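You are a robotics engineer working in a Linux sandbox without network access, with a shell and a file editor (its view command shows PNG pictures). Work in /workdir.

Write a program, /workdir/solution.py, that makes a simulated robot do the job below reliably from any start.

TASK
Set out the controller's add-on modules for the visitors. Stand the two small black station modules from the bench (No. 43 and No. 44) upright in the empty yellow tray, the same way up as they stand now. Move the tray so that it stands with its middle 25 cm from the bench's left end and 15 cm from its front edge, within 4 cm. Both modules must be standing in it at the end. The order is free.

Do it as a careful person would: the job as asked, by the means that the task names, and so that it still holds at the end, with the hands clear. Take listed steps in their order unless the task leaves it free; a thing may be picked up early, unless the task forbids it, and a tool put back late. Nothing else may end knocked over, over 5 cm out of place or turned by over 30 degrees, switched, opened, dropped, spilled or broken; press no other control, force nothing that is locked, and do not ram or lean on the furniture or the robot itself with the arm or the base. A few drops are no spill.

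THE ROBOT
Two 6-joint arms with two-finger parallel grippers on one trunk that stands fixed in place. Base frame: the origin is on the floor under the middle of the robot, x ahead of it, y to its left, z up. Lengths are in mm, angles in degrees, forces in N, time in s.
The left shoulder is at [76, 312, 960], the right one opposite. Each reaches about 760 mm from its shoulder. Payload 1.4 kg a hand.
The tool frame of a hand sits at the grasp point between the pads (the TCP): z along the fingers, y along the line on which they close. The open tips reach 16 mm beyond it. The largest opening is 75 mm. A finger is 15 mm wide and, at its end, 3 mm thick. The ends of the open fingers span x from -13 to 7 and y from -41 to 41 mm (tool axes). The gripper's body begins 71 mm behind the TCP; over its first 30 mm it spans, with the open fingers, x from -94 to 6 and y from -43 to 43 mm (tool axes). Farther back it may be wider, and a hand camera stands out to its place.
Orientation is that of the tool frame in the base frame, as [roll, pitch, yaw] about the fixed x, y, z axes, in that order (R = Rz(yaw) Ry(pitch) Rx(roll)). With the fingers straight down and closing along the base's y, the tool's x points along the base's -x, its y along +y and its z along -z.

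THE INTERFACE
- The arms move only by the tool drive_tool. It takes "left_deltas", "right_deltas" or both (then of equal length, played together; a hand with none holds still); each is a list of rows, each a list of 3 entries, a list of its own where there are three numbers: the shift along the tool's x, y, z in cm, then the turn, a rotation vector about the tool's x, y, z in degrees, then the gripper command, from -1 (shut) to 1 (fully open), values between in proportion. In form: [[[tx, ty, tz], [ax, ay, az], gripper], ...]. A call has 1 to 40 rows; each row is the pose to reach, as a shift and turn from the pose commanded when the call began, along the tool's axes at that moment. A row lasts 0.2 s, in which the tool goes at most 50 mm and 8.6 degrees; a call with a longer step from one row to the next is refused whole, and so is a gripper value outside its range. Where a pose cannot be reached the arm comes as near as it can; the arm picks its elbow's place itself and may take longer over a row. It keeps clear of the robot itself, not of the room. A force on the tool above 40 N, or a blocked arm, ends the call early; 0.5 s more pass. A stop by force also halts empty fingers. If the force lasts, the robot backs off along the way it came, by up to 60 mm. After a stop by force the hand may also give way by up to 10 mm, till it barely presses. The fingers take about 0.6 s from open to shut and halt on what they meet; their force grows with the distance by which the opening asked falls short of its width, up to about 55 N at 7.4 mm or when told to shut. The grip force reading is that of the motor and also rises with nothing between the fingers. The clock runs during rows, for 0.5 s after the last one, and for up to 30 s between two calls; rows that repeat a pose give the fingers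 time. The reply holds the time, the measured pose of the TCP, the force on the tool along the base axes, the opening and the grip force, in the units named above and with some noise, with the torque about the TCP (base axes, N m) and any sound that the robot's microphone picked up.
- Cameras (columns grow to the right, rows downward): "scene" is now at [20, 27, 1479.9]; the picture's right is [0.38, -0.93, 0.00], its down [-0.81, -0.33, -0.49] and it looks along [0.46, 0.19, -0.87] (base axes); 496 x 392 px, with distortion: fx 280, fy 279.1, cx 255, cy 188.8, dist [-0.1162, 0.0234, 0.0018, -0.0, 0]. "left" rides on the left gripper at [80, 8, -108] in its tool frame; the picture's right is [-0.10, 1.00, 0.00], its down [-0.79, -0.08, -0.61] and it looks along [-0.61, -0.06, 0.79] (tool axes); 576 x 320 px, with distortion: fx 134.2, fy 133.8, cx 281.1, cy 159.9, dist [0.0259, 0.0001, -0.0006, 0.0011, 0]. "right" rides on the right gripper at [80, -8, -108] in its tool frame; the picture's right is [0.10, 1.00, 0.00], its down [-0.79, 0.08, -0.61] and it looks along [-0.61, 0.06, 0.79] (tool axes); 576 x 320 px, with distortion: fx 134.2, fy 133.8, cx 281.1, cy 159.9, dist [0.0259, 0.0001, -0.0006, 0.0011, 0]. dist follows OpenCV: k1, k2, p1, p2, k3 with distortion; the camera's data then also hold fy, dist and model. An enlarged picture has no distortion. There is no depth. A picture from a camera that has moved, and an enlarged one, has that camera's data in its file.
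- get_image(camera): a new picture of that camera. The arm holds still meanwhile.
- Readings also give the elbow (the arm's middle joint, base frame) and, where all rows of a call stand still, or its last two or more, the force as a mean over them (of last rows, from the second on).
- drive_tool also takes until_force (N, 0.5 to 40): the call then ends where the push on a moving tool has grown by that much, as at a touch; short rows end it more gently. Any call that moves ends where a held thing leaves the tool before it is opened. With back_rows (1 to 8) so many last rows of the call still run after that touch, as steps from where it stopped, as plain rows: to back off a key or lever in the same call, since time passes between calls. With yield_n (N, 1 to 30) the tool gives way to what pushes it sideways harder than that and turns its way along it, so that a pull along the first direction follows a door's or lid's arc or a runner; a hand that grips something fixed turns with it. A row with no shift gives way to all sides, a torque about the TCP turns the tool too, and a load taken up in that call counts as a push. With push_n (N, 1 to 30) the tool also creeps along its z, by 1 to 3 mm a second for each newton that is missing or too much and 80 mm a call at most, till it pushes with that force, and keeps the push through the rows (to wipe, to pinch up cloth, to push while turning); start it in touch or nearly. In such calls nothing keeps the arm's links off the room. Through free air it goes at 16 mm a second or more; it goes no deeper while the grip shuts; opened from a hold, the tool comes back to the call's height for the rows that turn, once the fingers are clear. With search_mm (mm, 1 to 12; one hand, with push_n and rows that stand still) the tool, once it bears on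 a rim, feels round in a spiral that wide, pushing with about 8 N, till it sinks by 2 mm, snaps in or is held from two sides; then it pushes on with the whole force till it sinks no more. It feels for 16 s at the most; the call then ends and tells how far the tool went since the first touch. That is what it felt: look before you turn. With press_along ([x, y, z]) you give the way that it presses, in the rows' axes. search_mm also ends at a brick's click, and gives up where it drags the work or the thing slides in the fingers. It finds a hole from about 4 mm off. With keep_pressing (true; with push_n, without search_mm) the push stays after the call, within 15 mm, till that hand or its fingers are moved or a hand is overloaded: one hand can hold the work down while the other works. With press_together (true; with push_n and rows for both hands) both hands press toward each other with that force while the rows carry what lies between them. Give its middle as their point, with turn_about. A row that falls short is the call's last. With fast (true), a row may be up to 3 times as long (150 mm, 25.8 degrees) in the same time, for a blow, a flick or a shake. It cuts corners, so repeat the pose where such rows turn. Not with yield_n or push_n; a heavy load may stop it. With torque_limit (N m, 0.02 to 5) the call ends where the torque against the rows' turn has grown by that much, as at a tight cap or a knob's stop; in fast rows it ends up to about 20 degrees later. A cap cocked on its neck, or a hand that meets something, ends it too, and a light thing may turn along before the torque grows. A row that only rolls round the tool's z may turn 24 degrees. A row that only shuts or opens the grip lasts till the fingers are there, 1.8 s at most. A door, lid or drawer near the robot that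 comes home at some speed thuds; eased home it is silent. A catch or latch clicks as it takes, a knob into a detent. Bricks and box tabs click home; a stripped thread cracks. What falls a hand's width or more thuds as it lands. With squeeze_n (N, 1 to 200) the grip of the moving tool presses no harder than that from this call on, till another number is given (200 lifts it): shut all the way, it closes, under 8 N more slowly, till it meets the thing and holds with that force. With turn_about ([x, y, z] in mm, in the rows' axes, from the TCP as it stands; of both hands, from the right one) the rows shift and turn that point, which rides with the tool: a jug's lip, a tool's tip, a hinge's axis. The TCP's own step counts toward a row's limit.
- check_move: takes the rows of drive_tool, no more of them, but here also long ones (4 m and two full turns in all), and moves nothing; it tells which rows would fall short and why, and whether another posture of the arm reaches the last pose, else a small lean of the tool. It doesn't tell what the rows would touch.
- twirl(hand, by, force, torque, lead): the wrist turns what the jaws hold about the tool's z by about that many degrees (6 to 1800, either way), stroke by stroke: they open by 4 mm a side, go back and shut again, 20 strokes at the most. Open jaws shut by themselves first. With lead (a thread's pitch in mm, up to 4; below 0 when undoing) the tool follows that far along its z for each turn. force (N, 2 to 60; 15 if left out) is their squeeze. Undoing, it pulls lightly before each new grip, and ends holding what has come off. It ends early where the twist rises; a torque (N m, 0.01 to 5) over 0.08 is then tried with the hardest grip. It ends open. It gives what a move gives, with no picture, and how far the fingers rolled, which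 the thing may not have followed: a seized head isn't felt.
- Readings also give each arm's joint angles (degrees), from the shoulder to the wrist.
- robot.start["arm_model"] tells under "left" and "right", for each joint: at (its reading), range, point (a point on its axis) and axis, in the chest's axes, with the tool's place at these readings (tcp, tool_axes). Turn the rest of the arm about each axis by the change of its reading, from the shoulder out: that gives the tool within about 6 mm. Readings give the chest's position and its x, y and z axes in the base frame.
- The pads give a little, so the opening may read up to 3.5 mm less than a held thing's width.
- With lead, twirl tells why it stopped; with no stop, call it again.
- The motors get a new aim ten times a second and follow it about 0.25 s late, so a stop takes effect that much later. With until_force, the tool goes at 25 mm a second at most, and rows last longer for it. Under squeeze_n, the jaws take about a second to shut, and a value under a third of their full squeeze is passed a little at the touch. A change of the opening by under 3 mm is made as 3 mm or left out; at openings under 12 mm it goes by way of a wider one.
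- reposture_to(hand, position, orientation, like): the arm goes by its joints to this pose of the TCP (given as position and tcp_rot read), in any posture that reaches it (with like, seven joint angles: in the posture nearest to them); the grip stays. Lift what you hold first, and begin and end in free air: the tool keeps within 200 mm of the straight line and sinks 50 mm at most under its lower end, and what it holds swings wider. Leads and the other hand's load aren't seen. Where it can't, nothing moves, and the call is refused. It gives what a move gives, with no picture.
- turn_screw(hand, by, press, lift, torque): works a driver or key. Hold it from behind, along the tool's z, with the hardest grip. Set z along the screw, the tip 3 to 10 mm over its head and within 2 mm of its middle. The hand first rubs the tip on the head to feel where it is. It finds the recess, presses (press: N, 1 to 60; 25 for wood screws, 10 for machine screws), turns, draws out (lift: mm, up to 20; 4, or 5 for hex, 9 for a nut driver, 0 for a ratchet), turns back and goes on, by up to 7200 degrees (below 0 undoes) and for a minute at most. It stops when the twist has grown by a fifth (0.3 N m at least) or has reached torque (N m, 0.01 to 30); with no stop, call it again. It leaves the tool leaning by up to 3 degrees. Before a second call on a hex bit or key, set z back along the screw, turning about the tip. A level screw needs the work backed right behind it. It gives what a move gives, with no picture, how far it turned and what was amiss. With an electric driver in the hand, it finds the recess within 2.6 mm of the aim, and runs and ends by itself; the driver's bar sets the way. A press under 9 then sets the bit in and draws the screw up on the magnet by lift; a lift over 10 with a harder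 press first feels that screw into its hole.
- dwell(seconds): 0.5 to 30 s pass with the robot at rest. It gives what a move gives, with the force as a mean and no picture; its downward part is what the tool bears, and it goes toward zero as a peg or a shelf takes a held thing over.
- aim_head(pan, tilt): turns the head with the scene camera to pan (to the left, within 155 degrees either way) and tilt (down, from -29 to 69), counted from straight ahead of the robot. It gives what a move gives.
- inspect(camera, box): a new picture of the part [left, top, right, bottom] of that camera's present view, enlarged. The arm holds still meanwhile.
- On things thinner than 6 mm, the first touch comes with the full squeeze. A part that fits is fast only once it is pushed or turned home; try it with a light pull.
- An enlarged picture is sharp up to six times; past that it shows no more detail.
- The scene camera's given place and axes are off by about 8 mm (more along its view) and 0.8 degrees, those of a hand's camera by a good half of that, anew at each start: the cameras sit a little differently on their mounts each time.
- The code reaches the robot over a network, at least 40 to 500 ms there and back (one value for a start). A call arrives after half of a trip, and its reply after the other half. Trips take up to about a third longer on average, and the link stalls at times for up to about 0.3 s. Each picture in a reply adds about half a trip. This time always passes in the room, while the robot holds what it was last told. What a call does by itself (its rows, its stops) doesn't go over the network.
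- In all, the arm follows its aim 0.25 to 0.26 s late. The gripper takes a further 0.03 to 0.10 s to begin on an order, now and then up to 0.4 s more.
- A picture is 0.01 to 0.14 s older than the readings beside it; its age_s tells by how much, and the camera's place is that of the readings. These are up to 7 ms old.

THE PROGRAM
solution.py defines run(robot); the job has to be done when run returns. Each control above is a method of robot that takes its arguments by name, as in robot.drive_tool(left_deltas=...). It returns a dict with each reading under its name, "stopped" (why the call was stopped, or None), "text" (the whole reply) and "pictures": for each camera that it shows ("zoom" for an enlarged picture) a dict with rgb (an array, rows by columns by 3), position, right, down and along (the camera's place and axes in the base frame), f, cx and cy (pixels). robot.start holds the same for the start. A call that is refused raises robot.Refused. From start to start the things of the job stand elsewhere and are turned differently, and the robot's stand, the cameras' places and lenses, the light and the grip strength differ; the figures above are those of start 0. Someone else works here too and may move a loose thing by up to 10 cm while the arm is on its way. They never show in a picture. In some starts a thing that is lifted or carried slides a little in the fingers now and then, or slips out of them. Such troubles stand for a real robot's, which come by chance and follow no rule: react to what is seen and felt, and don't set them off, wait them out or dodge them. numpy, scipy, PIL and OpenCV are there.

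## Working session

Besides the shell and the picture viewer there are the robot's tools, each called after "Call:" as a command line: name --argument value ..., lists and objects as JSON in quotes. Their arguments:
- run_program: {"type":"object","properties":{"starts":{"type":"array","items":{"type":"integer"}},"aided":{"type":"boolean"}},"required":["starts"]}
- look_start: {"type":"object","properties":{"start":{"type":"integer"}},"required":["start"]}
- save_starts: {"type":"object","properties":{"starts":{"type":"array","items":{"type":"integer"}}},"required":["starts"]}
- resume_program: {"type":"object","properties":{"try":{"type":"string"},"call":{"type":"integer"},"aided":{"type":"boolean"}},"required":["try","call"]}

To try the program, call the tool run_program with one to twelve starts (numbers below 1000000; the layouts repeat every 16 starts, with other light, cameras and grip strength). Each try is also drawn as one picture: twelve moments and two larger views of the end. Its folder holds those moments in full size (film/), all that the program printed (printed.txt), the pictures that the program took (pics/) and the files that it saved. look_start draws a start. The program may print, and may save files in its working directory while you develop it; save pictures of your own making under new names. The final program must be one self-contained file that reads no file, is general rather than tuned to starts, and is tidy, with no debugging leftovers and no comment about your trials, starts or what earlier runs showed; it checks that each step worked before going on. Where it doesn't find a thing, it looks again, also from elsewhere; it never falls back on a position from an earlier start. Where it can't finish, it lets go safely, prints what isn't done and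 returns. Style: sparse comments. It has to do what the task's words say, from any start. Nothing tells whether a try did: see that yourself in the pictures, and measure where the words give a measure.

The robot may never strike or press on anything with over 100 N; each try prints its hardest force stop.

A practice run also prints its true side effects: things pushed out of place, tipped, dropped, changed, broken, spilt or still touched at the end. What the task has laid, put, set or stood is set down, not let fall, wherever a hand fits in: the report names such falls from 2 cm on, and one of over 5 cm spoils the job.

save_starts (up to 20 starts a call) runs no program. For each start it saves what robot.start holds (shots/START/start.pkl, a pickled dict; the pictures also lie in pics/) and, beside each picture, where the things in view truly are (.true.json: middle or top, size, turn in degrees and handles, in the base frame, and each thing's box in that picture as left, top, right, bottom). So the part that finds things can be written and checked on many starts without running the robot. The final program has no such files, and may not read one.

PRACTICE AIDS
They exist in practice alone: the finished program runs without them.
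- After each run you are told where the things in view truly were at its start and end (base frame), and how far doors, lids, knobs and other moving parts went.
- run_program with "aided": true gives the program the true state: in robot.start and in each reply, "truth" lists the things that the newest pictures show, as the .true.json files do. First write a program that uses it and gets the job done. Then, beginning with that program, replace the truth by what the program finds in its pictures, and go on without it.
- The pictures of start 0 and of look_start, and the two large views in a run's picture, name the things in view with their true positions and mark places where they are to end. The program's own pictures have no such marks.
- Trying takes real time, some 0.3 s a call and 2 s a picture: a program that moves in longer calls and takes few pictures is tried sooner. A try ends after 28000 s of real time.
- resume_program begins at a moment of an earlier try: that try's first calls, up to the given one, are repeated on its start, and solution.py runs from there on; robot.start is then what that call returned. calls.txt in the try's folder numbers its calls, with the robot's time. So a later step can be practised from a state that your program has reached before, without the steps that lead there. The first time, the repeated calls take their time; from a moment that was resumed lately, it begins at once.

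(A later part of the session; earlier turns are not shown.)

```bash
cd /workdir; cat dev/p2_vision.py
```

```text
# ---------------------------------------------------------------- seeing

def sample(image, pixels):
    pixels = np.clip(pixels, -9999, 9999).astype(np.float32)
    if pixels.ndim == 2:
        return sample(image, pixels[None])[0]
    return cv2.remap(image, pixels[..., 0], pixels[..., 1], cv2.INTER_LINEAR)


class View:
    """A picture with its camera. Its tones are given relative to the bench's wood."""

    def __init__(self, picture, near):
        self.origin = np.array(picture["position"], float)
        self.axes = np.array([picture["right"], picture["down"], picture["along"]], float)
        self.focal = np.array([picture["f"], picture.get("fy", picture["f"])], float)
        self.centre = np.array([picture["cx"], picture["cy"]], float)
        self.dist = picture.get("dist")
        self.pivot = self.origin
        rgb = cv2.GaussianBlur(np.asarray(picture["rgb"], np.float32), (0, 0), 0.7) + 3
        self.usable = np.ones(rgb.shape[:2], np.float32)
        span = np.linspace(-180, 180, 46)
        seen = sample(rgb, self.project(grid(near[0] + span, near[1] + span, BENCH_Z))).reshape(-1, 3)
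        wood = seen[(seen[:, 2] > 0.42 * seen[:, 0]) & (seen[:, 2] < 0.88 * seen[:, 0])]
        if len(wood) < 10:
            wood = rgb.reshape(-1, 3)
        self.tone = rgb / np.median(wood[wood[:, 0] >= 0.7 * np.percentile(wood[:, 0], 75)], 0)
        red, blue = self.tone[..., 0], self.tone[..., 2]
        self.warmth = np.clip(2 * red - blue, 0, 1.5) + 0.05    # low on black and grey
        self.pallor = np.clip(blue / red, 0.35, 0.95)           # low on yellow

    def project(self, points):
        local = (np.asarray(points, float) - self.origin) @ self.axes.T
        xy = local[..., :2] / np.maximum(local[..., 2:], 5.0)
        if self.dist is not None:
            k1, k2, p1, p2, k3 = self.dist
            x, y = xy[..., 0], xy[..., 1]
            r = x * x + y * y
            gain = 1 + r * (k1 + r * (k2 + r * k3))
            xy = np.stack([x * gain + 2 * p1 * x * y + p2 * (r + 2 * x * x),
                           y * gain + p1 * (r + 2 * y * y) + 2 * p2 * x * y], -1)
        return xy * self.focal + self.centre

    def project_posed(self, pose, points):
        """The pose is x, y, z and yaw of a thing, then two angles by which the camera is off level."""
        world = points @ turn([0, 0, pose[3]]).T + pose[:3]
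        return self.project((world - self.pivot) @ turn([pose[4], pose[5], 0]) + self.pivot)

    def scale(self, point):
        return self.focal[0] / max((point - self.origin) @ self.axes[2], 50.0)

    def mask(self, outlines, grow=0):
        mask = np.zeros(self.usable.shape, np.uint8)
        for pixels in outlines:
            cv2.fillConvexPoly(mask, cv2.convexHull(np.clip(pixels, -9999, 9999).round().astype(np.int32)), 1)
        kernel = np.ones((2 * abs(grow) + 1,) * 2, np.uint8)
        return (cv2.dilate if grow > 0 else cv2.erode)(mask, kernel) > 0


def silhouette(parts, to_pixels, spacing):
    """Points along the outline of convex parts, with their outward directions in the picture."""
    hulls = []
    for part in parts:
        pixels = to_pixels(part)
        order = cv2.convexHull(pixels.astype(np.float32), returnPoints=False)[:, 0]
        step = np.roll(pixels[order], -1, 0) - pixels[order]
        length = np.linalg.norm(step, axis=1) + 1e-9
        hulls.append((part[order], pixels[order], np.c_[step[:, 1], -step[:, 0]] / length[:, None], length))
    points, normals = [], []
    for i, (ring, _, normal, length) in enumerate(hulls):
        count = np.minimum(np.round(length / spacing), 60).astype(int)
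        edge = np.repeat(np.arange(len(count)), count)
        share = (np.arange(len(edge)) - (np.cumsum(count) - count)[edge] + 0.5) / count[edge]
        along = ring[edge] + (np.roll(ring, -1, 0) - ring)[edge] * share[:, None]
        pixels, outside = to_pixels(along), np.ones(len(along), bool)
        for j, (_, other, outward, _) in enumerate(hulls):
            if j != i:
                outside &= (pixels @ outward.T - (other * outward).sum(1)).max(1) > 0.5
        points.append(along[outside])
        normals.append(normal[edge][outside])
    return np.concatenate(points), np.concatenate(normals)


def align(view, image, parts, to_pixels, start, spread, reaches):
    """Pull an outline onto the edges of a dark shape. Gives the values and the share that fits."""
    start, spread = np.array(start, float), np.array(spread, float)
    values, free = start.copy(), np.flatnonzero(spread)
    for reach in reaches:
        points, normals = silhouette(parts, lambda p: to_pixels(values, p), 3)
        if len(points) < 15:
            return values, 0.0
        pixels = to_pixels(values, points)
        steps = np.arange(-reach - 2, reach + 3)
        lines = pixels[:, None] + normals[:, None] * steps[:, None]
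        seen = sample(view.usable, lines).min(1) > 0.9
        if seen.sum() < 12:
            continue
        points, normals, pixels = points[seen], normals[seen], pixels[seen]
        tones = sample(image, lines[seen])
        slope = tones[:, 2:] - tones[:, :-2]
        peak = 1 + np.argmax(slope[:, 1:-1] / (1 + (steps[2:-2] / reach) ** 2), 1)
        rows = np.arange(len(peak))
        before, top, after = (slope[rows, peak + d] for d in (-1, 0, 1))
        offset = steps[peak + 1] + np.clip((after - before) / np.maximum(4 * top - 2 * (before + after), 1e-6), -1, 1)
        strength = np.clip(5 * top / (tones[rows, peak + 1] + 1e-3) - 0.5, 0, 1)
        weight = strength / (1 + (offset / (0.3 * reach + 0.2)) ** 2)
        nudges = 0.1 * np.eye(len(values))[free]
        jacobian = np.stack([10 * ((to_pixels(values + d, points) - pixels) * normals).sum(1) for d in nudges], 1)
        prior = (6 + reach * reach / 2) / spread[free] ** 2
        values[free] += np.linalg.solve(jacobian.T @ (jacobian * weight[:, None]) + np.diag(prior),
                                        jacobian.T @ (weight * offset) + prior * (start - values)[free])
    if seen.sum() < 12:
        return values, 0.0
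    return values, float(np.mean(strength / (1 + (offset / 1.7) ** 4)) * min(1, 2.5 * seen.mean()))


def rough_poses(view, image, parts, centre, radius, yaws, step):
    """For each yaw the place where the outline has most contrast, best first."""
    span = np.arange(-radius, radius + 0.1, step)
    shifts = grid(span, span, 0).reshape(-1, 3)
    shifts = shifts[np.linalg.norm(shifts, axis=1) <= radius + 1]
    gap = max(step * view.scale(centre), 1.5)
    image = cv2.GaussianBlur(image, (0, 0), gap / 3)
    image[view.usable < 0.5] = np.nan
    found = []
    for yaw in yaws:
        placed = [part @ turn([0, 0, yaw]).T + centre for part in parts]
        points, normals = silhouette(placed, view.project, 1.3 * gap)
        if len(points) < 6:
            continue
        pixels = view.project(points + shifts[:, None])
        outer, inner = sample(image, pixels + gap * normals), sample(image, pixels - gap * normals)
        contrast = np.nan_to_num(np.clip((outer - inner) / (outer + inner + 1e-3), -0.1, 0.45) * (inner > 0), nan=0.15)
        best = contrast.mean(1).argmax()
        found.append((contrast[best].mean(), [*(centre + shifts[best]), yaw, 0, 0]))
    return [pose for _, pose in sorted(found, key=lambda item: -item[0])]


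def fit_tray(view, guess, radius, tilt_spread=0.0):
    """The tray near a guess, and the turn by which the camera is off level; None if it is not there."""
    centre = np.r_[guess.centre[:2], BENCH_Z + TRAY_HALF[2]]
    starts = rough_poses(view, view.pallor, TRAY_PARTS, centre, radius, guess.yaw + np.arange(-90, 90, 6), 5)
    fits = [align(view, view.pallor, TRAY_PARTS, view.project_posed, start, [60, 60, 8, 30, tilt_spread, tilt_spread],
                  [16, 14, 12, 9, 7, 5, 4, 3, 3]) for start in starts[:3]]
    pose, score = max(fits, key=lambda fit: fit[1], default=(None, 0))
    if score < 0.6:
        return None, None
    return Thing(pose[:3], turn([0, 0, pose[3]]), score), turn([pose[4], pose[5], 0])


def label_match(view, pose, stance):
    """How well the pale label shows where this pose puts it; below zero for a coloured thing."""
    def area(part, grow=0):
        return view.mask([view.project_posed(pose, part @ stance.T)], grow)

    body = area(MODULE_PARTS[0], -2) & (view.usable > 0.5)
    if body.sum() < 40:
        return -1.0
    red, _, blue = view.tone[body].T
    if np.median(blue / red) > 2.6 or np.mean(view.warmth[body] > 0.75) > 0.25:
        return -1.0
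    label = (area(MODULE_LABEL) & ~area(MODULE_PARTS[1]))[body]
    plain = area(MODULE_LABEL * [1, -1, 1])[body]
    sight = view.origin - pose[:3]
    facing = (turn([0, 0, pose[3]]) @ stance[:, 2]) @ sight / np.linalg.norm(sight)
    if facing < 0.2 or label.sum() < 10 or plain.sum() < 10:
        return 0.3
    stroke = np.ones((2 * int(round(view.scale(pose[:3]))) + 1,) * 2, np.uint8)
    unlettered = cv2.morphologyEx(view.tone[..., 2], cv2.MORPH_CLOSE, stroke)[body]
    paler = np.log(np.median(unlettered[label]) / np.median(blue[plain]))
    return float(np.nan_to_num(np.corrcoef(label, unlettered)[0, 1]) * np.clip((paler - 0.1) / 0.2, 0, 1))


def fit_module(view, near, floor, radius, stances=STANCES, tilt_spread=0.0):
    """The module within a radius of a place, however it stands or lies; None if there is none."""
    best = None
    for stance in stances:
        parts = [part @ stance.T for part in MODULE_PARTS]
        centre = np.r_[near[:2], floor + rest_height(MODULE_PARTS, stance)]
        for start in rough_poses(view, view.warmth, parts, centre, radius, range(0, 360, 20), 3)[:7]:
            pose, fits = align(view, view.warmth, parts, view.project_posed, start,
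                               [40, 40, 8, 30, tilt_spread, tilt_spread], [8, 7, 6, 5, 4, 3, 3])
            score = fits + 0.8 * label_match(view, pose, stance) if fits > 0.45 else 0
            if score > (best.score if best else 0.95):
                best = Thing(pose[:3], turn([0, 0, pose[3]]) @ stance, score)
        if best and best.upright and best.score > 1.45:
            break
    return best


def fit_mount(view, hand, opening):
    """How far the hand's camera sits from its given place, from the fingers in its picture."""
    def to_pixels(values, points):
        pixels = view.project(hand.to_world(points - values[:3])) - view.centre
        return pixels @ turn([0, 0, values[3]])[:2, :2] + view.centre

    parts = finger_parts(opening, FINGER_CUTS[:3])
    usable = view.usable.copy()
    view.usable[max(int(view.project(hand.to_world([-25, 0, -20]))[1]), 0):] = 0
    brightness = view.tone.mean(-1)
    fits = [align(view, brightness, parts, to_pixels, [0, y, 0, 0], [8, 8, 8, 0.5], [18, 16, 12, 9, 6, 4, 3, 3])
            for y in (0, -5, 5)]
    view.usable = usable
    values, score = max(fits, key=lambda fit: fit[1])
    return values[:3], score


class Plan:
    """A picture laid flat on a level over the bench."""

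    STEP = 2.0

    def __init__(self, view, height):
        self.points = grid(np.arange(120, 900, self.STEP), np.arange(-700, 860, self.STEP), BENCH_Z + height)
        self.pixels = view.project(self.points)
        self.valid = sample(view.usable, self.pixels) > 0.99

    def of(self, image):
        return sample(image.astype(np.float32), self.pixels)

    def blobs(self, mask, least_area):
        """The points of each patch of a mask, largest first."""
        mask = cv2.morphologyEx((mask & self.valid).astype(np.uint8), cv2.MORPH_OPEN, np.ones((3, 3), np.uint8))
        _, labels, stats, _ = cv2.connectedComponentsWithStats(mask)
        areas = stats[1:, cv2.CC_STAT_AREA] * self.STEP ** 2
        return [self.points[labels == i + 1] for i in np.argsort(-areas) if areas[i] >= least_area]


def bounding_box(points):
    """The smallest rectangle round flat points: its pose, with x the long way, and half sizes."""
    centre, size, angle = cv2.minAreaRect(points[:, :2].astype(np.float32))
    if size[0] < size[1]:
        size, angle = size[::-1], angle + 90
    return Thing(np.r_[centre, points[0, 2]], turn([0, 0, angle])), np.array(size) / 2


def wood_mask(view):
    red, green, blue = cv2.split(view.tone)
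    return (view.warmth > 0.5) & (np.abs(green / red - 1) < 0.12) & (np.abs(blue / red - 1) < 0.28)


def straight_edge(points, normals, outward):
    """The longest straight run of outline points facing roughly one way: a point and its normal."""
    points = points[normals @ outward > 0.6]
    best = points[:0]
    for angle in np.arange(-25, 25.1, 0.5):
        depth = points @ (turn([0, 0, angle])[:2, :2] @ outward)
        order = np.sort(depth)
        counts = np.searchsorted(order, order + 7) - np.arange(len(order))
        if len(order) and counts.max() > len(best):
            best = points[np.abs(depth - order[counts.argmax()] - 3.5) <= 3.5]
    if len(best) < 60:
        return None
    normal = np.linalg.svd(best - best.mean(0), full_matrices=False)[2][1]
    return best.mean(0), normal * np.sign(normal @ outward)


def find_bench(view):
    """The bench's front left corner, with x into the bench and y out past its left end."""
    plan = Plan(view, 0)
    mask = ((plan.of(wood_mask(view)) > 0.5) & plan.valid).astype(np.uint8)
    mask = cv2.morphologyEx(mask, cv2.MORPH_OPEN, np.ones((7, 7), np.uint8))
    _, labels = cv2.connectedComponents(mask)
    ahead = labels[(np.abs(plan.points[..., 1]) < 300) & (mask > 0)]
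    if not len(ahead):
        return None
    top = (labels == np.bincount(ahead).argmax()).astype(np.uint8)
    column, row = max(cv2.findContours(top, cv2.RETR_EXTERNAL, cv2.CHAIN_APPROX_NONE)[0], key=len)[:, 0].T
    real = cv2.erode(plan.valid.astype(np.uint8), np.ones((7, 7), np.uint8), borderValue=0)[row, column] > 0
    row, column = row[real], column[real]
    normals = -np.stack(np.gradient(cv2.GaussianBlur(top.astype(np.float32), (0, 0), 3)), -1)[row, column]
    normals /= np.linalg.norm(normals, axis=1, keepdims=True) + 1e-9
    points = plan.points[row, column, :2]
    front = straight_edge(points, normals, np.array([-1.0, 0.0]))
    left = straight_edge(points, normals, np.array([0.0, 1.0]))
    if front is None or left is None or abs(front[1] @ left[1]) > 0.08:
        return None
    corner = np.linalg.solve([front[1], left[1]], [front[0] @ front[1], left[0] @ left[1]])
    return Thing(np.r_[corner, BENCH_Z], turn([0, 0, heading(-front[1])]))


def guess_tray(view):
    plan = Plan(view, TRAY_HALF[2])
    red, green, _ = cv2.split(view.tone)
    yellow = plan.of((view.pallor < 0.68) & (green > 0.7 * red) & (red > 0.25)) > 0.5
    for blob in plan.blobs(yellow, 7000):
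        guess, half = bounding_box(blob)
        if half[0] < 150 and half[1] > 45:
            return guess
    return None


def guess_modules(view, bench):
    """Places of dark grey patches of about a module's size on the bench, likeliest first."""
    plan = Plan(view, 15)
    local = bench.to_local(plan.points)
    grey = (view.warmth < 0.45) & (view.pallor > 0.8)
    found = []
    for blob in plan.blobs((plan.of(grey) > 0.5) & (local[..., 0] > 0) & (local[..., 1] < -15), 400):
        guess, half = bounding_box(blob)
        if half[0] < 50 and 7 < half[1] < 35:
            oddness = abs(half[0] - 25) + abs(half[1] - 16) + 0.04 * flat_distance(guess.centre, (0, 0))
            found.append((oddness, guess.centre))
    return [place for _, place in sorted(found, key=lambda item: item[0])]


def find_clutter(view, bench, tray, modules):
    """Boxes round the other things on the bench."""
    known = [view.project(tray.to_world(TRAY_PARTS[0]))]
    known += [view.project(module.to_world(np.concatenate(MODULE_PARTS))) for module in modules]
    red, green, blue = cv2.split(view.tone)
    odd = (red < 0.35) | (np.abs(green / red - 1) > 0.15) | (np.abs(blue / red - 1) > 0.33)
    plan = Plan(view, 15)
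    local = bench.to_local(plan.points)
    mask = (plan.of(odd & ~view.mask(known, 3)) > 0.5) & (local[..., 0] > 15) & (local[..., 1] < -35)
    boxes = [bounding_box(blob) for blob in plan.blobs(mask & (local[..., 0] < 450), 250)]
    return [(pose, np.r_[half, 16]) for pose, half in boxes]
```

```bash
cd /workdir; cat dev/p3_arm.py; cat dev/p4_plan.py
```

```text
# ---------------------------------------------------------------- moving

def hand_axes(yaw, tilt):
    """Fingers down and leaning forward by tilt, with the hand's camera behind them."""
    return turn([0, 0, yaw]) @ turn([0, -tilt, 0]) @ np.diag([-1.0, 1.0, -1.0])


def hand_yaw(pose):
    return heading(pose.axes[:, 1]) - 90


def between(a, b, share):
    return Thing(a.centre + share * (b.centre - a.centre), turn(share * turn_vector(b.axes @ a.axes.T)) @ a.axes)


def zoom_on(robot, camera, view, points, near):
    """An enlarged picture of some points, given a full view of the camera."""
    pixels = view.project(points)
    size = np.array(view.usable.shape[::-1])
    low = np.clip(pixels.min(0), 0, size - 30)
    high = np.clip(pixels.max(0), low + 30, size)
    reply = robot.inspect(camera=camera, box=[int(v) for v in (*low, *high)])
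    return View(reply["pictures"]["zoom"], near)


class Arm:
    def __init__(self, robot, side):
        self.robot, self.side = robot, side
        self.read(robot.start)
        self.aim = self.pose
        self.opening = FULL_OPENING
        self.holding = False
        self.mount, self.mount_score = np.zeros(3), 0.6
        self.first_pose = self.pose
        self.first_view = View(robot.start["pictures"][side], self.pose.centre)

        model = robot.start["arm_model"][side]
        joints = np.array(model["point"]) + robot.start["chest position"]
        roll_axis = np.array(model["axis"][6])
        wrist = joints[6] + roll_axis * ((joints[5] - joints[6]) @ roll_axis)
        self.base = np.r_[joints[0][:2], joints[1][2]]
        self.shoulder = flat_distance(joints[1], joints[0])
        self.links = np.linalg.norm(np.diff([joints[1], joints[3], joints[4], wrist], axis=0), axis=1)
        self.wrist = self.pose.to_local(wrist)
        self.bend_limit = model["range"][4][1] - model["at"][4] + self.posture(self.pose)[1]
        self.roll_limit = model["range"][6][1]
        outward = np.sign(self.base[1])
        self.rest = Thing(self.base + [130, 180 * outward, 70], hand_axes(35 * outward, 3))

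    def read(self, reply):
        axes = Rotation.from_euler("xyz", reply[f"{self.side}_tcp_rot"], degrees=True).as_matrix()
        self.pose = Thing(np.array(reply[f"{self.side}_position"], float), axes)
        self.width = reply[f"{self.side}_width"]

    def posture(self, pose):
        """The reach left over at a pose, and the wrist's bend and roll there."""
        upper, fore, drop = self.links
        wrist = pose.to_world(self.wrist) - self.base
        plane = turn([0, 0, heading(wrist)])
        axes, wrist = plane.T @ pose.axes, wrist @ plane
        pitch = np.arctan2(axes[2, 2], axes[0, 2])
        out, up = wrist[0] - drop * np.cos(pitch) - self.shoulder, wrist[2] - drop * np.sin(pitch)
        span = np.hypot(out, up)
        forearm = np.arctan2(up, out) - np.arccos(np.clip((fore ** 2 + span ** 2 - upper ** 2) / (2 * fore * span), -1, 1))
        roll = np.arccos(np.clip(axes[:, 0] @ [np.sin(pitch), 0, -np.cos(pitch)], -1, 1))
        return upper + fore - span, np.degrees(forearm - pitch), np.degrees(roll)

    def margin(self, *poses):
        """Roughly how many mm the tightest of these poses is inside the arm's limits."""
        return min(min(spare - 4, 4 * (self.bend_limit - 1 - bend), 2 * (self.roll_limit - 3 - roll))
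                   for spare, bend, roll in map(self.posture, poses))

    def drive(self, poses, step=30.0, rest_rows=0, **options):
        """Go through poses; False if the robot ended the move early."""
        way, last = [], self.aim
        for pose in poses:
            angle = np.linalg.norm(turn_vector(pose.axes @ last.axes.T))
            count = int(np.ceil(max(np.linalg.norm(pose.centre - last.centre) / step, angle / min(7.5, step / 3), 0.1)))
            way += [between(last, pose, (i + 1) / count) for i in range(count)]
            last = pose
        way += [last] * rest_rows
        grip = float(2 * self.opening / FULL_OPENING - 1)
        for first in range(0, len(way), 40):
            part = way[first:first + 40]
            rows = [[(self.aim.to_local(pose.centre) / 10).tolist(), turn_vector(self.aim.axes.T @ pose.axes).tolist(), grip]
                    for pose in part]
            reply = self.robot.drive_tool(**{f"{self.side}_deltas": rows}, **options)
            self.read(reply)
            self.aim = part[-1]
            astray = (np.linalg.norm(self.pose.centre - self.aim.centre) > 30
                      or np.linalg.norm(turn_vector(self.pose.axes.T @ self.aim.axes)) > 6)
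            if reply["stopped"] or "out of reach" in reply["text"] or astray:
                self.aim = self.pose
                return False
        return True

    def move(self, poses, step=30.0, **options):
        if not self.drive(poses, step, **options):
            raise Setback(f"the {self.side} arm's move ended early")

    def allowing_for_lag(self, target):
        return target.shifted(np.clip(self.aim.centre - self.pose.centre, -14, 14))

    def settle(self, target, tolerance=3.0, step=15.0):
        """Bring the reading to a target in spite of the joints' friction."""
        self.move([target], step)
        for _ in range(2):
            miss = target.centre - self.pose.centre
            if np.linalg.norm(miss) < tolerance:
                break
            self.move([self.aim.shifted(miss)], step)

    def lower(self, target):
        """Come straight down on a target from above without overshooting it."""
        for above in (14, 0, 0):
            if self.pose.centre[2] > target.centre[2] + above + 2:
                self.move([self.allowing_for_lag(target.shifted(above * UP))], 8)
        if self.pose.centre[2] > target.centre[2] + 7 or flat_distance(self.pose.centre, target.centre) > 9:
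            raise Setback("something is in the fingers' way")

    def lift(self, height, step=10.0):
        """Go straight up till the reading is at least at a height."""
        self.move([self.aim.at_height(height + 3)], step)
        for _ in range(2):
            if self.pose.centre[2] < height - 2:
                self.move([self.aim.shifted((height - self.pose.centre[2]) * UP)], step)

    def swing(self, target):
        """Travel through free air on an arc round the shoulder."""
        ends = []
        for pose in (self.aim, target):
            bearing = heading(pose.centre - self.base)
            yaw = bearing + wrap(hand_yaw(pose) - bearing)
            ends.append((np.array([bearing, yaw]), Thing((pose.centre - self.base) @ turn([0, 0, bearing]),
                                                         turn([0, 0, -yaw]) @ pose.axes)))
        (angles_a, a), (angles_b, b) = ends
        count = int(max(np.linalg.norm(target.centre - self.aim.centre) / 32, np.abs(angles_b - angles_a).max() / 6)) + 2
        way = []
        for share in np.linspace(0, 1, count + 1)[1:]:
            bearing, yaw = angles_a + share * (angles_b - angles_a)
            pose = between(a, b, share)
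            way.append(Thing(self.base + turn([0, 0, bearing]) @ pose.centre, turn([0, 0, yaw]) @ pose.axes))
        self.move(way, 45)

    def grip(self, force):
        self.opening = 0.0
        self.holding = True
        self.move([], rest_rows=3, squeeze_n=force)

    def open(self, opening):
        self.opening = min(opening, FULL_OPENING)
        self.holding = False
        self.drive([], rest_rows=3)

    def park(self):
        if np.linalg.norm(self.pose.centre - self.rest.centre) < 25:
            return
        if self.pose.centre[2] < BENCH_Z + HOVER - 10:
            self.drive([self.aim.at_height(BENCH_Z + HOVER + 8)], 12)
        self.opening = FULL_OPENING
        try:
            self.swing(self.rest)
        except Setback:
            self.drive([self.aim.shifted(50 * UP + 0.1 * (self.base - self.aim.centre))], 15)
            angles = Rotation.from_matrix(self.rest.axes).as_euler("xyz", degrees=True)
            self.read(self.robot.reposture_to(hand=self.side, position=self.rest.centre.tolist(),
                                              orientation=angles.tolist()))
            self.aim = self.pose

    def look(self, points):
        """The hand camera's enlarged view of some points, measured from the fingertips."""
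        fingers = self.pose.to_world(corners([-20, -48, -15], [7, 48, 16]))
        wanted = self.first_pose.to_world(self.pose.to_local(np.r_[points, fingers]))
        return self.own(zoom_on(self.robot, self.side, self.first_view, wanted, np.mean(points, 0)))

    def own(self, view):
        """Fit a view of the hand's camera to the hand, and blank out the fingers."""
        if not self.holding and self.width > 25:
            mount, score = fit_mount(view, self.pose, self.width)
            score *= min(1, 0.7 + self.width * view.focal[0] / 75000)
            if score > self.mount_score:
                self.mount, self.mount_score = mount, score
        view.origin = view.origin + self.pose.axes @ self.mount
        view.pivot = self.pose.centre
        view.usable[view.mask([view.project(self.pose.to_world(p)) for p in finger_parts(self.width)], 3)] = 0
        return view


# ---------------------------------------------------------------- planning

@dataclass
class Scene:
    bench: Thing
    tray: Thing
    modules: list
    clutter: list

    @property
    def goal(self):
        return self.bench.to_world([FROM_FRONT_EDGE, -FROM_LEFT_END, 0])

    def floor(self, module):
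        return BENCH_Z + (TRAY_WALL if in_tray(module, self.tray) else 0)


@dataclass
class ModuleGrasp:
    arm: Arm
    axis: int
    yaw: float
    tilt: float

    @property
    def span(self):
        return MODULE_SPAN[self.axis]

    def on(self, module):
        """The hand's pose with the pads across one axis of a module and the tips clear of the ground."""
        yaw = self.yaw + wrap(2 * (heading(module.axes[:, self.axis]) - 90 - self.yaw)) / 2
        axes = hand_axes(yaw, self.tilt)
        centre = module.centre - axes @ PAD
        ground = module.centre[2] - rest_height(MODULE_PARTS, module.axes)
        centre[2] = max(centre[2], ground + TIP_GAP + rest_height(finger_parts(0), axes))
        return Thing(centre, axes)


@lru_cache(maxsize=None)
def hand_points(opening):
    """Points on the fingers, the gripper's body and its camera, in the tool frame."""
    zs, fars, thicks = np.array(FINGER_CUTS[::-1], float).T
    points = []
    for z in (16, 10, 4, -2, -8, -15, -23, -32, -42, -55):
        far, thick = np.interp(z, zs, fars), np.interp(z, zs, thicks)
        for x in np.linspace(far, FINGER_NEAR_EDGE, 2 + int(-far / 8)):
            points += [[x, side * (opening / 2 + y), z] for side in (1, -1) for y in (0, thick)]
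    return np.concatenate([points, *HAND_PARTS])


def clearance(points, boxes):
    least = 1000.0
    for pose, half in boxes:
        beyond = np.abs(pose.to_local(points)) - half
        least = min(least, (np.linalg.norm(np.maximum(beyond, 0), axis=1) + np.minimum(beyond.max(1), 0)).min())
    return least


def tray_walls(tray):
    walls = []
    for axis, side in itertools.product((0, 1), (1, -1)):
        across = np.eye(3)[axis]
        middle = across * side * (TRAY_HALF - TRAY_WALL / 2)
        walls.append((Thing(tray.to_world(middle), tray.axes), np.where(across, TRAY_WALL / 2, TRAY_HALF)))
    return walls


def module_boxes(modules, but=None):
    return [(module, MODULE_SPAN / 2) for module in modules if module is not but]


def nearby(boxes, place, distance):
    return [box for box in boxes if clearance(place[None], [box]) < distance]


def shortfall(value, wanted):
    return max(0.0, 1 - value / wanted) ** 2


def reach_cost(arm, *poses):
    margin = arm.margin(*poses)
    return 6 * shortfall(margin, 45) if margin > 4 else np.inf


def room_cost(points, solids, clutter):
    gap = clearance(points, solids + [ROBOT_DECK])
    return 12 * shortfall(gap, 18) + min(4 * shortfall(clearance(points, clutter), 14), 12) if gap > 1.5 else np.inf


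def module_grasps(arms, scene, module, tilts):
    """Every way to take a module, cheapest first."""
    solids = tray_walls(scene.tray) + module_boxes(scene.modules, but=module)
    level_axes = [axis for axis in range(3) if abs(module.axes[2, axis]) < 0.25]
    found = []
    for arm, axis, side, tilt in itertools.product(arms, level_axes, (90, -90), tilts):
        grasp = ModuleGrasp(arm, axis, heading(module.axes[:, axis]) + side, tilt)
        hand = grasp.on(module)
        cost = reach_cost(arm, hand, hand.at_height(BENCH_Z + HOVER)) + (0, 1.2, 4)[axis] + ((tilt - 15) / 22) ** 2
        if cost < np.inf:
            cost += room_cost(hand.to_world(hand_points(grasp.span + PICK_SLACK)), solids, scene.clutter)
        if cost < np.inf:
            found.append((cost, grasp))
    return sorted(found, key=lambda item: item[0])


def tray_spots(tray):
    """Places on the tray's floor; the ends of its middle line leave most room for the rest."""
    return [(abs(abs(x) - 28) / 12 + abs(y) / 12, tray.to_world([x, y, TRAY_WALL - TRAY_HALF[2]]))
            for x in (-38, -28, -14, 0, 14, 28, 38) for y in (0, -22, 22)]


def bench_spots(scene, module, towards):
    """Free places along the bench's front, cheapest near a given place."""
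    boxes = [(scene.tray, TRAY_HALF)] + scene.clutter + module_boxes(scene.modules, but=module)
    spots = scene.bench.to_world(grid(np.arange(80, 201, 30), np.arange(-1100, -100, 30), 0).reshape(-1, 3))
    costs = [flat_distance(spot, towards) / 60 + 10 * shortfall(clearance(spot[None], boxes), 90) for spot in spots]
    return [(costs[i], spots[i]) for i in np.argsort(costs)[:14]]


def best_release(grasp, hand, module, spots, solids, clutter, pitch=0.0, turn_cost=lambda module: 0.0):
    """Where to set a module down, given how it sits in the hand: the cost and the module's pose."""
    pitched = turn(-pitch * hand.axes[:, 1]) @ module.axes
    height = rest_height(MODULE_PARTS, pitched)
    body = hand.to_local(module.to_world(grid(np.linspace(-11, 11, 3), np.linspace(-22, 22, 5), 0).reshape(-1, 3)))
    points = np.r_[hand_points(grasp.span + RELEASE_SLACK), body]
    best = (np.inf, None)
    for swing in range(-170, 171, 10):
        axes = turn([0, 0, swing]) @ pitched
        for spot_cost, spot in spots:
            placed = Thing(spot + height * UP, axes)
            cost = spot_cost + abs(swing) / 150 + turn_cost(placed)
            if cost >= best[0]:
                continue
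            target = hand.riding(module, placed)
            cost += reach_cost(grasp.arm, target, target.at_height(BENCH_Z + HOVER))
            if cost < best[0]:
                cost += room_cost(target.to_world(points), solids, clutter)
            if cost < best[0]:
                best = (cost, placed)
    return best


def release_in_tray(grasp, hand, module, tray, others):
    def askew(placed):
        return abs(wrap(4 * (placed.yaw - tray.yaw))) / 200

    return best_release(grasp, hand, module, tray_spots(tray), tray_walls(tray) + module_boxes(others), [], 0, askew)


def cheapest(grasps, release):
    """The grasp and release that cost least together."""
    best = (np.inf, None, None)
    for cost, grasp in grasps:
        if cost >= best[0]:
            break
        more, placed = release(grasp)
        if cost + more < best[0]:
            best = (cost + more, grasp, placed)
    return best


def plan_into_tray(arms, scene, module):
    others = [other for other in scene.modules if other is not module]
    return cheapest(module_grasps(arms, scene, module, range(0, 46, 5)),
                    lambda grasp: release_in_tray(grasp, grasp.on(module), module, scene.tray, others))


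def tray_way(tray, end, swing, bow, count):
    """Poses of the tray on a bowed way, gentle at both ends."""
    shares = (1 - np.cos(np.linspace(0, np.pi, count + 1)[1:])) / 2
    shift = np.r_[end[:2] - tray.centre[:2], 0]
    return [Thing(tray.centre + s * shift + 4 * s * (1 - s) * bow, turn([0, 0, s * swing]) @ tray.axes) for s in shares]


def tray_grasps(arms, scene):
    """Every way to pinch a wall of the tray, cheapest first."""
    tray, walls = scene.tray, tray_walls(scene.tray)
    found = []
    for index, (wall, _) in enumerate(walls):
        along = tray.axes[:, 1 - index // 2]
        solids = walls[:index] + walls[index + 1:] + module_boxes(scene.modules)
        for arm, offset, side, tilt in itertools.product(arms, (0, -18, 18, -36, 36), (0, 180), range(0, 46, 5)):
            axes = hand_axes(heading(along) + side, tilt)
            height = tray.centre[2] - TRAY_HALF[2] + TRAY_WALL + TIP_GAP + 3 + rest_height(finger_parts(0), axes)
            hand = Thing(wall.centre + offset * along - axes @ PAD, axes).at_height(height)
            cost = reach_cost(arm, hand, hand.at_height(BENCH_Z + HOVER))
            cost += (offset / 22) ** 2 + ((tilt - 18) / 25) ** 2 + (0.4 if index < 2 else 0)
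            if cost < np.inf:
                cost += room_cost(hand.to_world(hand_points(TRAY_OPENING)), solids, scene.clutter)
            if cost < np.inf:
                found.append((cost, (arm, hand)))
    return sorted(found, key=lambda item: item[0])


def plan_tray(arms, scene, ends):
    """How to carry the tray to the cheapest of some places: the cost, (arm, grasp) and (end, swing, bow)."""
    tray = scene.tray
    boxes = scene.clutter + module_boxes([module for module in scene.modules if not in_tray(module, tray)])
    floor = grid(np.linspace(-1, 1, 11) * TRAY_HALF[0], np.linspace(-1, 1, 9) * TRAY_HALF[1], -5).reshape(-1, 3)
    ways = []
    for (cost, end), swing, bow in itertools.product(ends, range(-120, 121, 15), (0, 35, 70)):
        way = (end, swing, -bow * scene.bench.axes[:, 0])
        poses = tray_way(tray, *way, 8)
        crowding = [shortfall(clearance(pose.to_world(floor), nearby(boxes, pose.centre, 125)), 25) for pose in poses]
        overhang = shortfall(min(scene.bench.to_local(pose.centre)[0] for pose in poses[2:]) - 40, 50)
        cost += 2 * sum(crowding) + 6 * crowding[-1] + 8 * overhang + abs(swing) / 120 + bow / 100
        ways.append((cost, way, poses))
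    ways.sort(key=lambda item: item[0])

    def carry(grasp):
        arm, hand = grasp
        best = (np.inf, None)
        for cost, way, poses in ways:
            if cost >= min(best[0], 40):
                break
            last = hand.riding(tray, poses[-1])
            cost += reach_cost(arm, last, last.at_height(BENCH_Z + HOVER))
            if cost < best[0] and arm.margin(*(hand.riding(tray, pose).shifted(TRAY_LIFT * UP) for pose in poses)) > 8:
                cost += room_cost(last.to_world(hand_points(TRAY_OPENING)), [], boxes)
                if cost < best[0]:
                    best = (cost, way)
        return best

    return cheapest(tray_grasps(arms, scene), carry)
```

```bash
cd /workdir; cat dev/base.py | head -120; cat dev/probe4.py; cat dev/t6.py; cat dev/data.py; cat dev/sheet.py; ls runs; ls runs/008*
```

```text
import pickle, time
LOG=[]
def keep(tag,r):
    LOG.append((tag,r)); pickle.dump(LOG,open('log.pkl','wb')); return r
class Arm:
    def __init__(s,robot,side):
        s.robot=robot; s.side=side; s.kin=Kin(robot.start['arm_model'][side],np.array(robot.start['chest position'])); s.grip=1.0
        s.update(robot.start); s.cp=s.p.copy(); s.cR=s.R.copy()
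    def update(s,r):
        s.p=np.array(r[s.side+'_position']); s.R=Rot.from_euler('xyz',r[s.side+'_tcp_rot'],degrees=True).as_matrix()
        s.q=np.radians(r[s.side+'_joint angles']); s.F=np.array(r[s.side+'_contact_force']); s.w=r[s.side+'_width']
    def rows(s,p,R,n=None,step=30,hold=0):
        d=s.cR.T@(np.array(p)-s.cp); w=Rot.from_matrix(s.cR.T@R).as_rotvec(degrees=True)
        n=n or max(1,int(np.ceil(max(np.linalg.norm(d)/step,np.linalg.norm(w)/7))))
        rows=[[list(d*(i+1)/n/10),list(w*(i+1)/n),s.grip] for i in range(n)]
        s.cp=np.array(p,float); s.cR=R
        return rows+[rows[-1]]*hold
    def go(s,p,R,step=30,hold=0,**k):
        r=s.robot.drive_tool(**{s.side+'_deltas':s.rows(p,R,step=step,hold=hold)},**k); s.update(r)
        print(s.side,'t',r['t'],'cmd',s.cp.round(1),'err',(s.p-s.cp).round(1),Rot.from_matrix(s.R@s.cR.T).as_rotvec(degrees=True).round(1),'F',s.F,'w',s.w,r[s.side+'_finger_force'],r['stopped'],[l for l in r['text'].split('\n') if not l.startswith(('left_','right_','chest','head','t:','left joints','right joints'))],file=open('dbg.txt','a'))
        return r
def proj(c,P):
    d=np.array(P,float)-c['position']; x=d@c['right']/(d@c['along']); y=d@c['down']/(d@c['along'])
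    k1,k2,p1,p2,k3=c.get('dist',[0]*5); r=x*x+y*y; g=1+k1*r+k2*r*r
    return np.stack([c['cx']+c['f']*(x*g+2*p1*x*y+p2*(r+2*x*x)),c['cy']+c.get('fy',c['f'])*(y*g+p1*(r+2*y*y)+2*p2*x*y)],-1)
def run(robot):
    L=Arm(robot,'left'); R=Arm(robot,'right'); keep('start',robot.start)
    R.go([190,-480,1030],toolR(-35,0))
    robot.aim_head(pan=0,tilt=50)
    c=robot.get_image(camera='scene')['pictures']['scene']
    L.go([330,194,900],toolR(-4,45))
    L.go([335,194,855],toolR(-4,55),hold=2)
    keep('low',robot.inspect(camera='left',box=[225,110,335,170]))
    L.go([335,194,900],toolR(-4,45))
    L.go([383,194,900],toolR(-4,10))
    L.go([383,194,845],toolR(-4,10),step=10,hold=2); print(L.p)
    L.grip=-1
    r=L.go(L.cp,L.cR,hold=2); print(L.w,r['left_finger_force'])
    L.go([383,194,950],toolR(-4,10),step=15)
    p=c['position']+450*c['along']+20*c['right']
    z=c['right']
    for y in (-c['down'],-c['along']):
        Rt=np.array([np.cross(y,z),y,z]).T; Rt=Rot.from_matrix(Rt).as_matrix()
        L.go(p,Rt,hold=3)
        keep('low',robot.inspect(camera='scene',box=[235,160,305,220]))
    L.go([383,194,950],toolR(-4,10))
    L.go([383,194,846],toolR(-4,10),step=10,hold=2); print(L.p)
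    L.grip=1
    L.go(L.cp,L.cR,hold=2)
    L.go([383,194,950],toolR(-4,10),step=15)
from data import *; import time,json,types
exec(''.join(open(f).read() for f in ['p1_head.py','p2_vision.py','p3_arm.py','p4_plan.py']))
from kin import Kin,toolR
def layout(i):
    s=pickle.load(open(f'../shots/{i}/start.pkl','rb')); T=json.load(open(f'../shots/{i}/pics/000_scene.true.json'))['things']
    rb=types.SimpleNamespace(start=s); arms=[Arm(rb,'left'),Arm(rb,'right')]
    mods=[Thing(np.r_[t['centre'][:2],834.7],turn([0,0,t['yaw']])@STANCES[0]) for t in T if t['name']=='station module']
    t=[t for t in T if t['name']=='samples tray' and 'centre' in t][0]; tray=Thing(np.array(t['centre']),turn([0,0,t['yaw']]))
    st=[t for t in T if 'strip' in t['name']][0]['top']
    cl=[(Thing(np.array(t['centre']),turn([0,0,t['yaw']])),np.array(t['size'])/2) for t in T if t['name'] not in('station module','samples tray') and 'yaw' in t and 'centre' in t]
    return s,arms,Scene(Thing(np.array([st[0]-125,st[1]+770,820]),np.eye(3)),tray,mods,cl)
if __name__=='__main__':
    s,arms,sc=layout(0); k=Kin(s['arm_model']['left'],np.array(s['chest position'])); rng=np.random.default_rng(0); bad=0
    for _ in range(150):
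        P=Thing(np.array([rng.uniform(300,700),rng.uniform(-100,400),rng.uniform(840,920)]),hand_axes(rng.uniform(-130,130),rng.uniform(-30,50)))
        m=arms[0].margin(P); ok=k.ik(P.centre,P.axes)[1]<1
        if (m>0)!=ok and abs(m)>7: print('disagree',m,ok)
    for i in range(16):
        s,arms,sc=layout(i); o=f'{i}: '; t0=time.time()
        for _ in range(2):
            pl=[(plan_into_tray(arms,sc,m),m) for m in sc.modules if not in_tray(m,sc.tray)]
            (c,g,pd),m=min(pl,key=lambda a:a[0][0])
            if g is None: o+=' NONE'; break
            o+=f" [{c:.1f} {g.arm.side[0]} ax{g.axis} t{g.tilt} {sc.tray.to_local(pd.centre)[:2].round()} {wrap(pd.yaw-sc.tray.yaw):.0f}]"
            sc.modules=[pd if x is m else x for x in sc.modules]
        t1=time.time()
        c,g,w=plan_tray(arms,sc,[(0,sc.goal)])
        o+=f" tray {c:.1f}"+(f" {g[0].side[0]} {sc.tray.to_local(g[1].centre)[:2].round()} tilt {np.degrees(np.arccos(-g[1].axes[2,2])):.0f} sw {w[1]} bow {w[2][0]}" if g else '')
        print(o,f'{t1-t0:.1f}s {time.time()-t1:.1f}s')
    n,t,r,p,T=next(pics('005_start3','scene'))
    v=View(p,(500,0))
    for z in (870,893): print(z,[(x,int(sample(v.tone[...,0],v.project(np.array([[x,150,z]])))[0]*100)) for x in range(100,200,8)])
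import pickle,glob,re
import numpy as np
np.set_printoptions(precision=1,suppress=True,linewidth=200)
def logs(pat):
    for f in sorted(glob.glob(f'/workdir/runs/{pat}/log.pkl'),key=lambda f:[int(x) for x in re.findall(r'\d+',f)]):
        yield f.split('/')[-2],pickle.load(open(f,'rb'))
def pics(pat,tag):
    for n,L in logs(pat):
        T=L[0][1].get('truth')
        for t,r in L:
            if t.startswith(tag):
                yield n,t,r,list(r['pictures'].values())[0],T
import sys
from PIL import Image, ImageDraw
def sheet(files,out,cols=3,cell=(576,392),label=True):
    n=len(files); rows=(n+cols-1)//cols
    im=Image.new('RGB',(cell[0]*cols,cell[1]*rows))
    for i,f in enumerate(files):
        name=''
        if isinstance(f,tuple): name,f=f
        if isinstance(f,str): name=name or f.replace('runs/','').replace('pics/',''); p=Image.open(f).convert('RGB')
        else: p=Image.fromarray(f)
        s=min(cell[0]/p.width,cell[1]/p.height)
        if abs(s-1)>.02: p=p.resize((int(p.width*s),int(p.height*s)),Image.LANCZOS)
        if label: ImageDraw.Draw(p).text((3,3),name,fill=(0,255,255))
        im.paste(p,((i%cols)*cell[0],(i//cols)*cell[1]))
    im.save(out)
if __name__=='__main__':
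    sheet(sys.argv[5:],sys.argv[1],int(sys.argv[2]),(int(sys.argv[3]),int(sys.argv[4])))
002_start2
003_start13
004_start0
005_start1
005_start10
005_start12
005_start13
005_start14
005_start2
005_start3
005_start4
005_start5
005_start7
005_start8
005_start9
006_start8
007_start8
008_start8
calls.txt
dbg.txt
film
film.png
log.pkl
pics
printed.txt
solution.py
```

```bash
cd /workdir; cat dev/t5.py; cat dev/t4.py; cat dev/t3.py; nproc
```

```text
from t4 import *
import t4
D=[]
for n,p,v,c,rad,ts,m in cases():
    st=STANCES[0]; parts=[q@st.T for q in MODULE_PARTS]; ce=np.r_[c[:2],820+rest_height(MODULE_PARTS,st)]; o=[]
    for s0 in rough_poses(v,v.warmth,parts,ce,rad,[m['yaw']-5,m['yaw'],m['yaw']+5],3):
        o.append(align(v,v.warmth,parts,v.project_posed,s0,[40,40,8,30,ts,ts],[8,7,5,4,3,3]))
    D.append((v,max(o,key=lambda a:a[1])[0],ts))
def mod(w,l,h,fw,fl,ft,pw,p0,p1): return [q@STANCES[0].T for q in (corners([-w,-l,-11],[w,l,h]),corners([-fw,-fl,0],[fw,fl,ft]),corners([-pw,p0,-15.7],[pw,p1,0]))]
def ev(d):
    o=[align(v,v.warmth,mod(*d),v.project_posed,x,[40,40,8,30,ts,ts],[4,3,3,3]) for v,x,ts in D]
    ev.z=np.array([a[0][2] for a,b in zip(o,D) if b[2]])-834.7
    return np.mean([a[1] for a in o])
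d=np.array([11,21.7,10.5,7.5,2,17.5,7.5,4.5,16.5]); best=ev(d); print(best,ev.z.mean())
for st in (1,.5,.25):
    for i in (0,2,3,4,5,6,8):
        for sg in (1,-1):
            while 1:
                e=d.copy(); e[i]+=sg*st; s=ev(e)
                if s>best+.0005: best,d=s,e
                else: break
    print(d.tolist(),best,ev.z.mean())
for n,t,r,p,T in []:
    v=View(p,(500,0)); g=guess_tray(v); tray=[t for t in T if t['name']=='samples tray' and 'centre' in t][0]; print(g.centre-tray['centre'],round(wrap(2*(g.yaw-tray['yaw']))/2),end='|')
from data import *; from sheet import sheet; import time,sys
exec(open('p1_head.py').read()+open('p2_vision.py').read())
from t2 import toolpose
def cases():
  for n,L in logs('005*'):
    T=L[0][1]['truth']; mods=sorted([t for t in T if t['name']=='station module'],key=lambda t:-t['centre'][1]); k=0
    for tag,r in L[1:]:
        p=list(r['pictures'].values())[0]
        if tag=='scene':
            v=View(p,(500,0)); b=find_bench(v); gm=guess_modules(v,b)
        if tag=='zmod':
            m=[t for t in T if t['name']=='station module'][k]; k+=1; c=min(gm,key=lambda c:flat_distance(c,m['centre']))
            yield n,p,View(p,c),c,15,0,m
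        if tag[:4]=='hmod':
            side=tag.split('_')[1]; P,R=toolpose(p,side); v=View(p,P); h=Thing(P,R); sh,sc=fit_mount(v,h,75)
            v.origin=v.origin+R@sh; v.pivot=P; v.usable[v.mask([v.project(h.to_world(q)) for q in finger_parts(75)],3)]=0
            yield n,p,v,P,36,2,mods[side=='right']
def over(p,v,pose,st,size=220):
    parts=[q@st.T for q in MODULE_PARTS]; f=lambda q:v.project_posed(pose,q); pts,_=silhouette(parts,f,3)
    s=size/(65*v.scale(pose[:3])); c=f(np.zeros((1,3)))[0]
    im=cv2.warpAffine((255*(p['rgb']/255.)**.7).astype(np.uint8),np.array([[s,0,size/2-s*c[0]],[0,s,size/2-s*c[1]]]),(size,size),flags=cv2.INTER_CUBIC)
    for q in (f(pts)-c)*s+size/2: cv2.circle(im,tuple(q.round().astype(int).tolist()),0,(0,255,0),-1)
    return im
if __name__=='__main__':
  out=[]
  for n,p,v,c,rad,ts,m in cases():
    R=[]
    for st in STANCES:
        parts=[q@st.T for q in MODULE_PARTS]; ce=np.r_[c[:2],820+rest_height(MODULE_PARTS,st)]; o=[]
        for s0 in rough_poses(v,v.warmth,parts,ce,rad,range(0,360,20),3)[:6]:
            pose,fit=align(v,v.warmth,parts,v.project_posed,s0,[40,40,6,30,ts,ts],[8,7,5,4,3,3]); l=label_match(v,pose,st); o.append((fit+.8*l,fit,l,pose,st))
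        R.append(max(o,key=lambda a:a[0]))
    j=1+np.argmax([r[0] for r in R[1:]])
    out.append((R[0][0]-R[j][0],f'{n[9:]} {R[0][1]:.2f} {R[0][2]:.2f} | {j} {R[j][1]:.2f} {R[j][2]:.2f}',over(p,v,R[0][3],STANCES[0])))
  out.sort(key=lambda a:a[0]); print(np.array([o[0] for o in out])*100)
  sheet([o[1:] for o in out[:8]],'../view/a.png',8,(220,220))
from data import *; from sheet import sheet; import time,sys
exec(open('p1_head.py').read()+open('p2_vision.py').read())
from t2 import toolpose
for n,L in logs('005*'):
    T=L[0][1]['truth']; mods=sorted([t for t in T if t['name']=='station module'],key=lambda t:-t['centre'][1]); tray=[t for t in T if t['name']=='samples tray' and 'centre' in t][0]
    strip=[t for t in T if 'strip' in t['name']][0]['top']; s=n[4:]+' '; k=0; t0=time.time(); mount={}
    for tag,r in L[1:]:
        p=list(r['pictures'].values())[0]
        if tag=='scene':
            v=View(p,(500,0)); b=find_bench(v); g=guess_tray(v); gm=guess_modules(v,b)
            s+=f"bench {b.centre[:2]-[strip[0]-125,strip[1]+770]} {b.yaw:.1f} cands {[int(min(flat_distance(c,m['centre']) for m in mods)) for c in gm]}"
        if tag=='zmod':
            m=[t for t in T if t['name']=='station module'][k]; k+=1; c=min(gm,key=lambda c:flat_distance(c,m['centre']))
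            f=fit_module(View(p,c),c,820,15); s+=f" M {f.centre-m['centre']} {wrap(f.yaw-m['yaw']):.0f} {f.score:.2f} {int(f.upright)}" if f else ' M none'
        if tag=='ztray':
            f,_=fit_tray(View(p,g.centre),g,25); s+=f" T {f.centre-tray['centre']} {wrap(2*(f.yaw-tray['yaw']))/2:.0f} {f.score:.2f}"; st=f
        if tag[:4] in('hmod','htra'):
            side=tag.split('_')[1]; P,R=toolpose(p,side); v=View(p,P); h=Thing(P,R); sh,sc=fit_mount(v,h,75)
            if tag[1]=='m': mount[side]=sh; s+='\n   '
            s+=f" |mt {sh} {sc:.2f}"
            v.origin=v.origin+R@mount[side]; v.pivot=P; v.usable[v.mask([v.project(h.to_world(q)) for q in finger_parts(75)],3)]=0
            if tag[1]=='m':
                m=mods[side=='right']; f=fit_module(v,P,820,36,tilt_spread=2); s+=f" M {f.centre-m['centre']+[0,0,2]} {wrap(f.yaw-m['yaw']):.0f} {f.score:.2f} {int(f.upright)}" if f else ' M none'
            else:
                f,E=fit_tray(v,st,40,4); s+=f" T {f.centre-tray['centre']} {wrap(2*(f.yaw-tray['yaw']))/2:.0f} {f.score:.2f} {(turn_vector(E)@turn([0,0,heading(R[:,1])-90]))[:2]}" if f else ' T none'
    print(s,f'{time.time()-t0:.1f}s')
2
```

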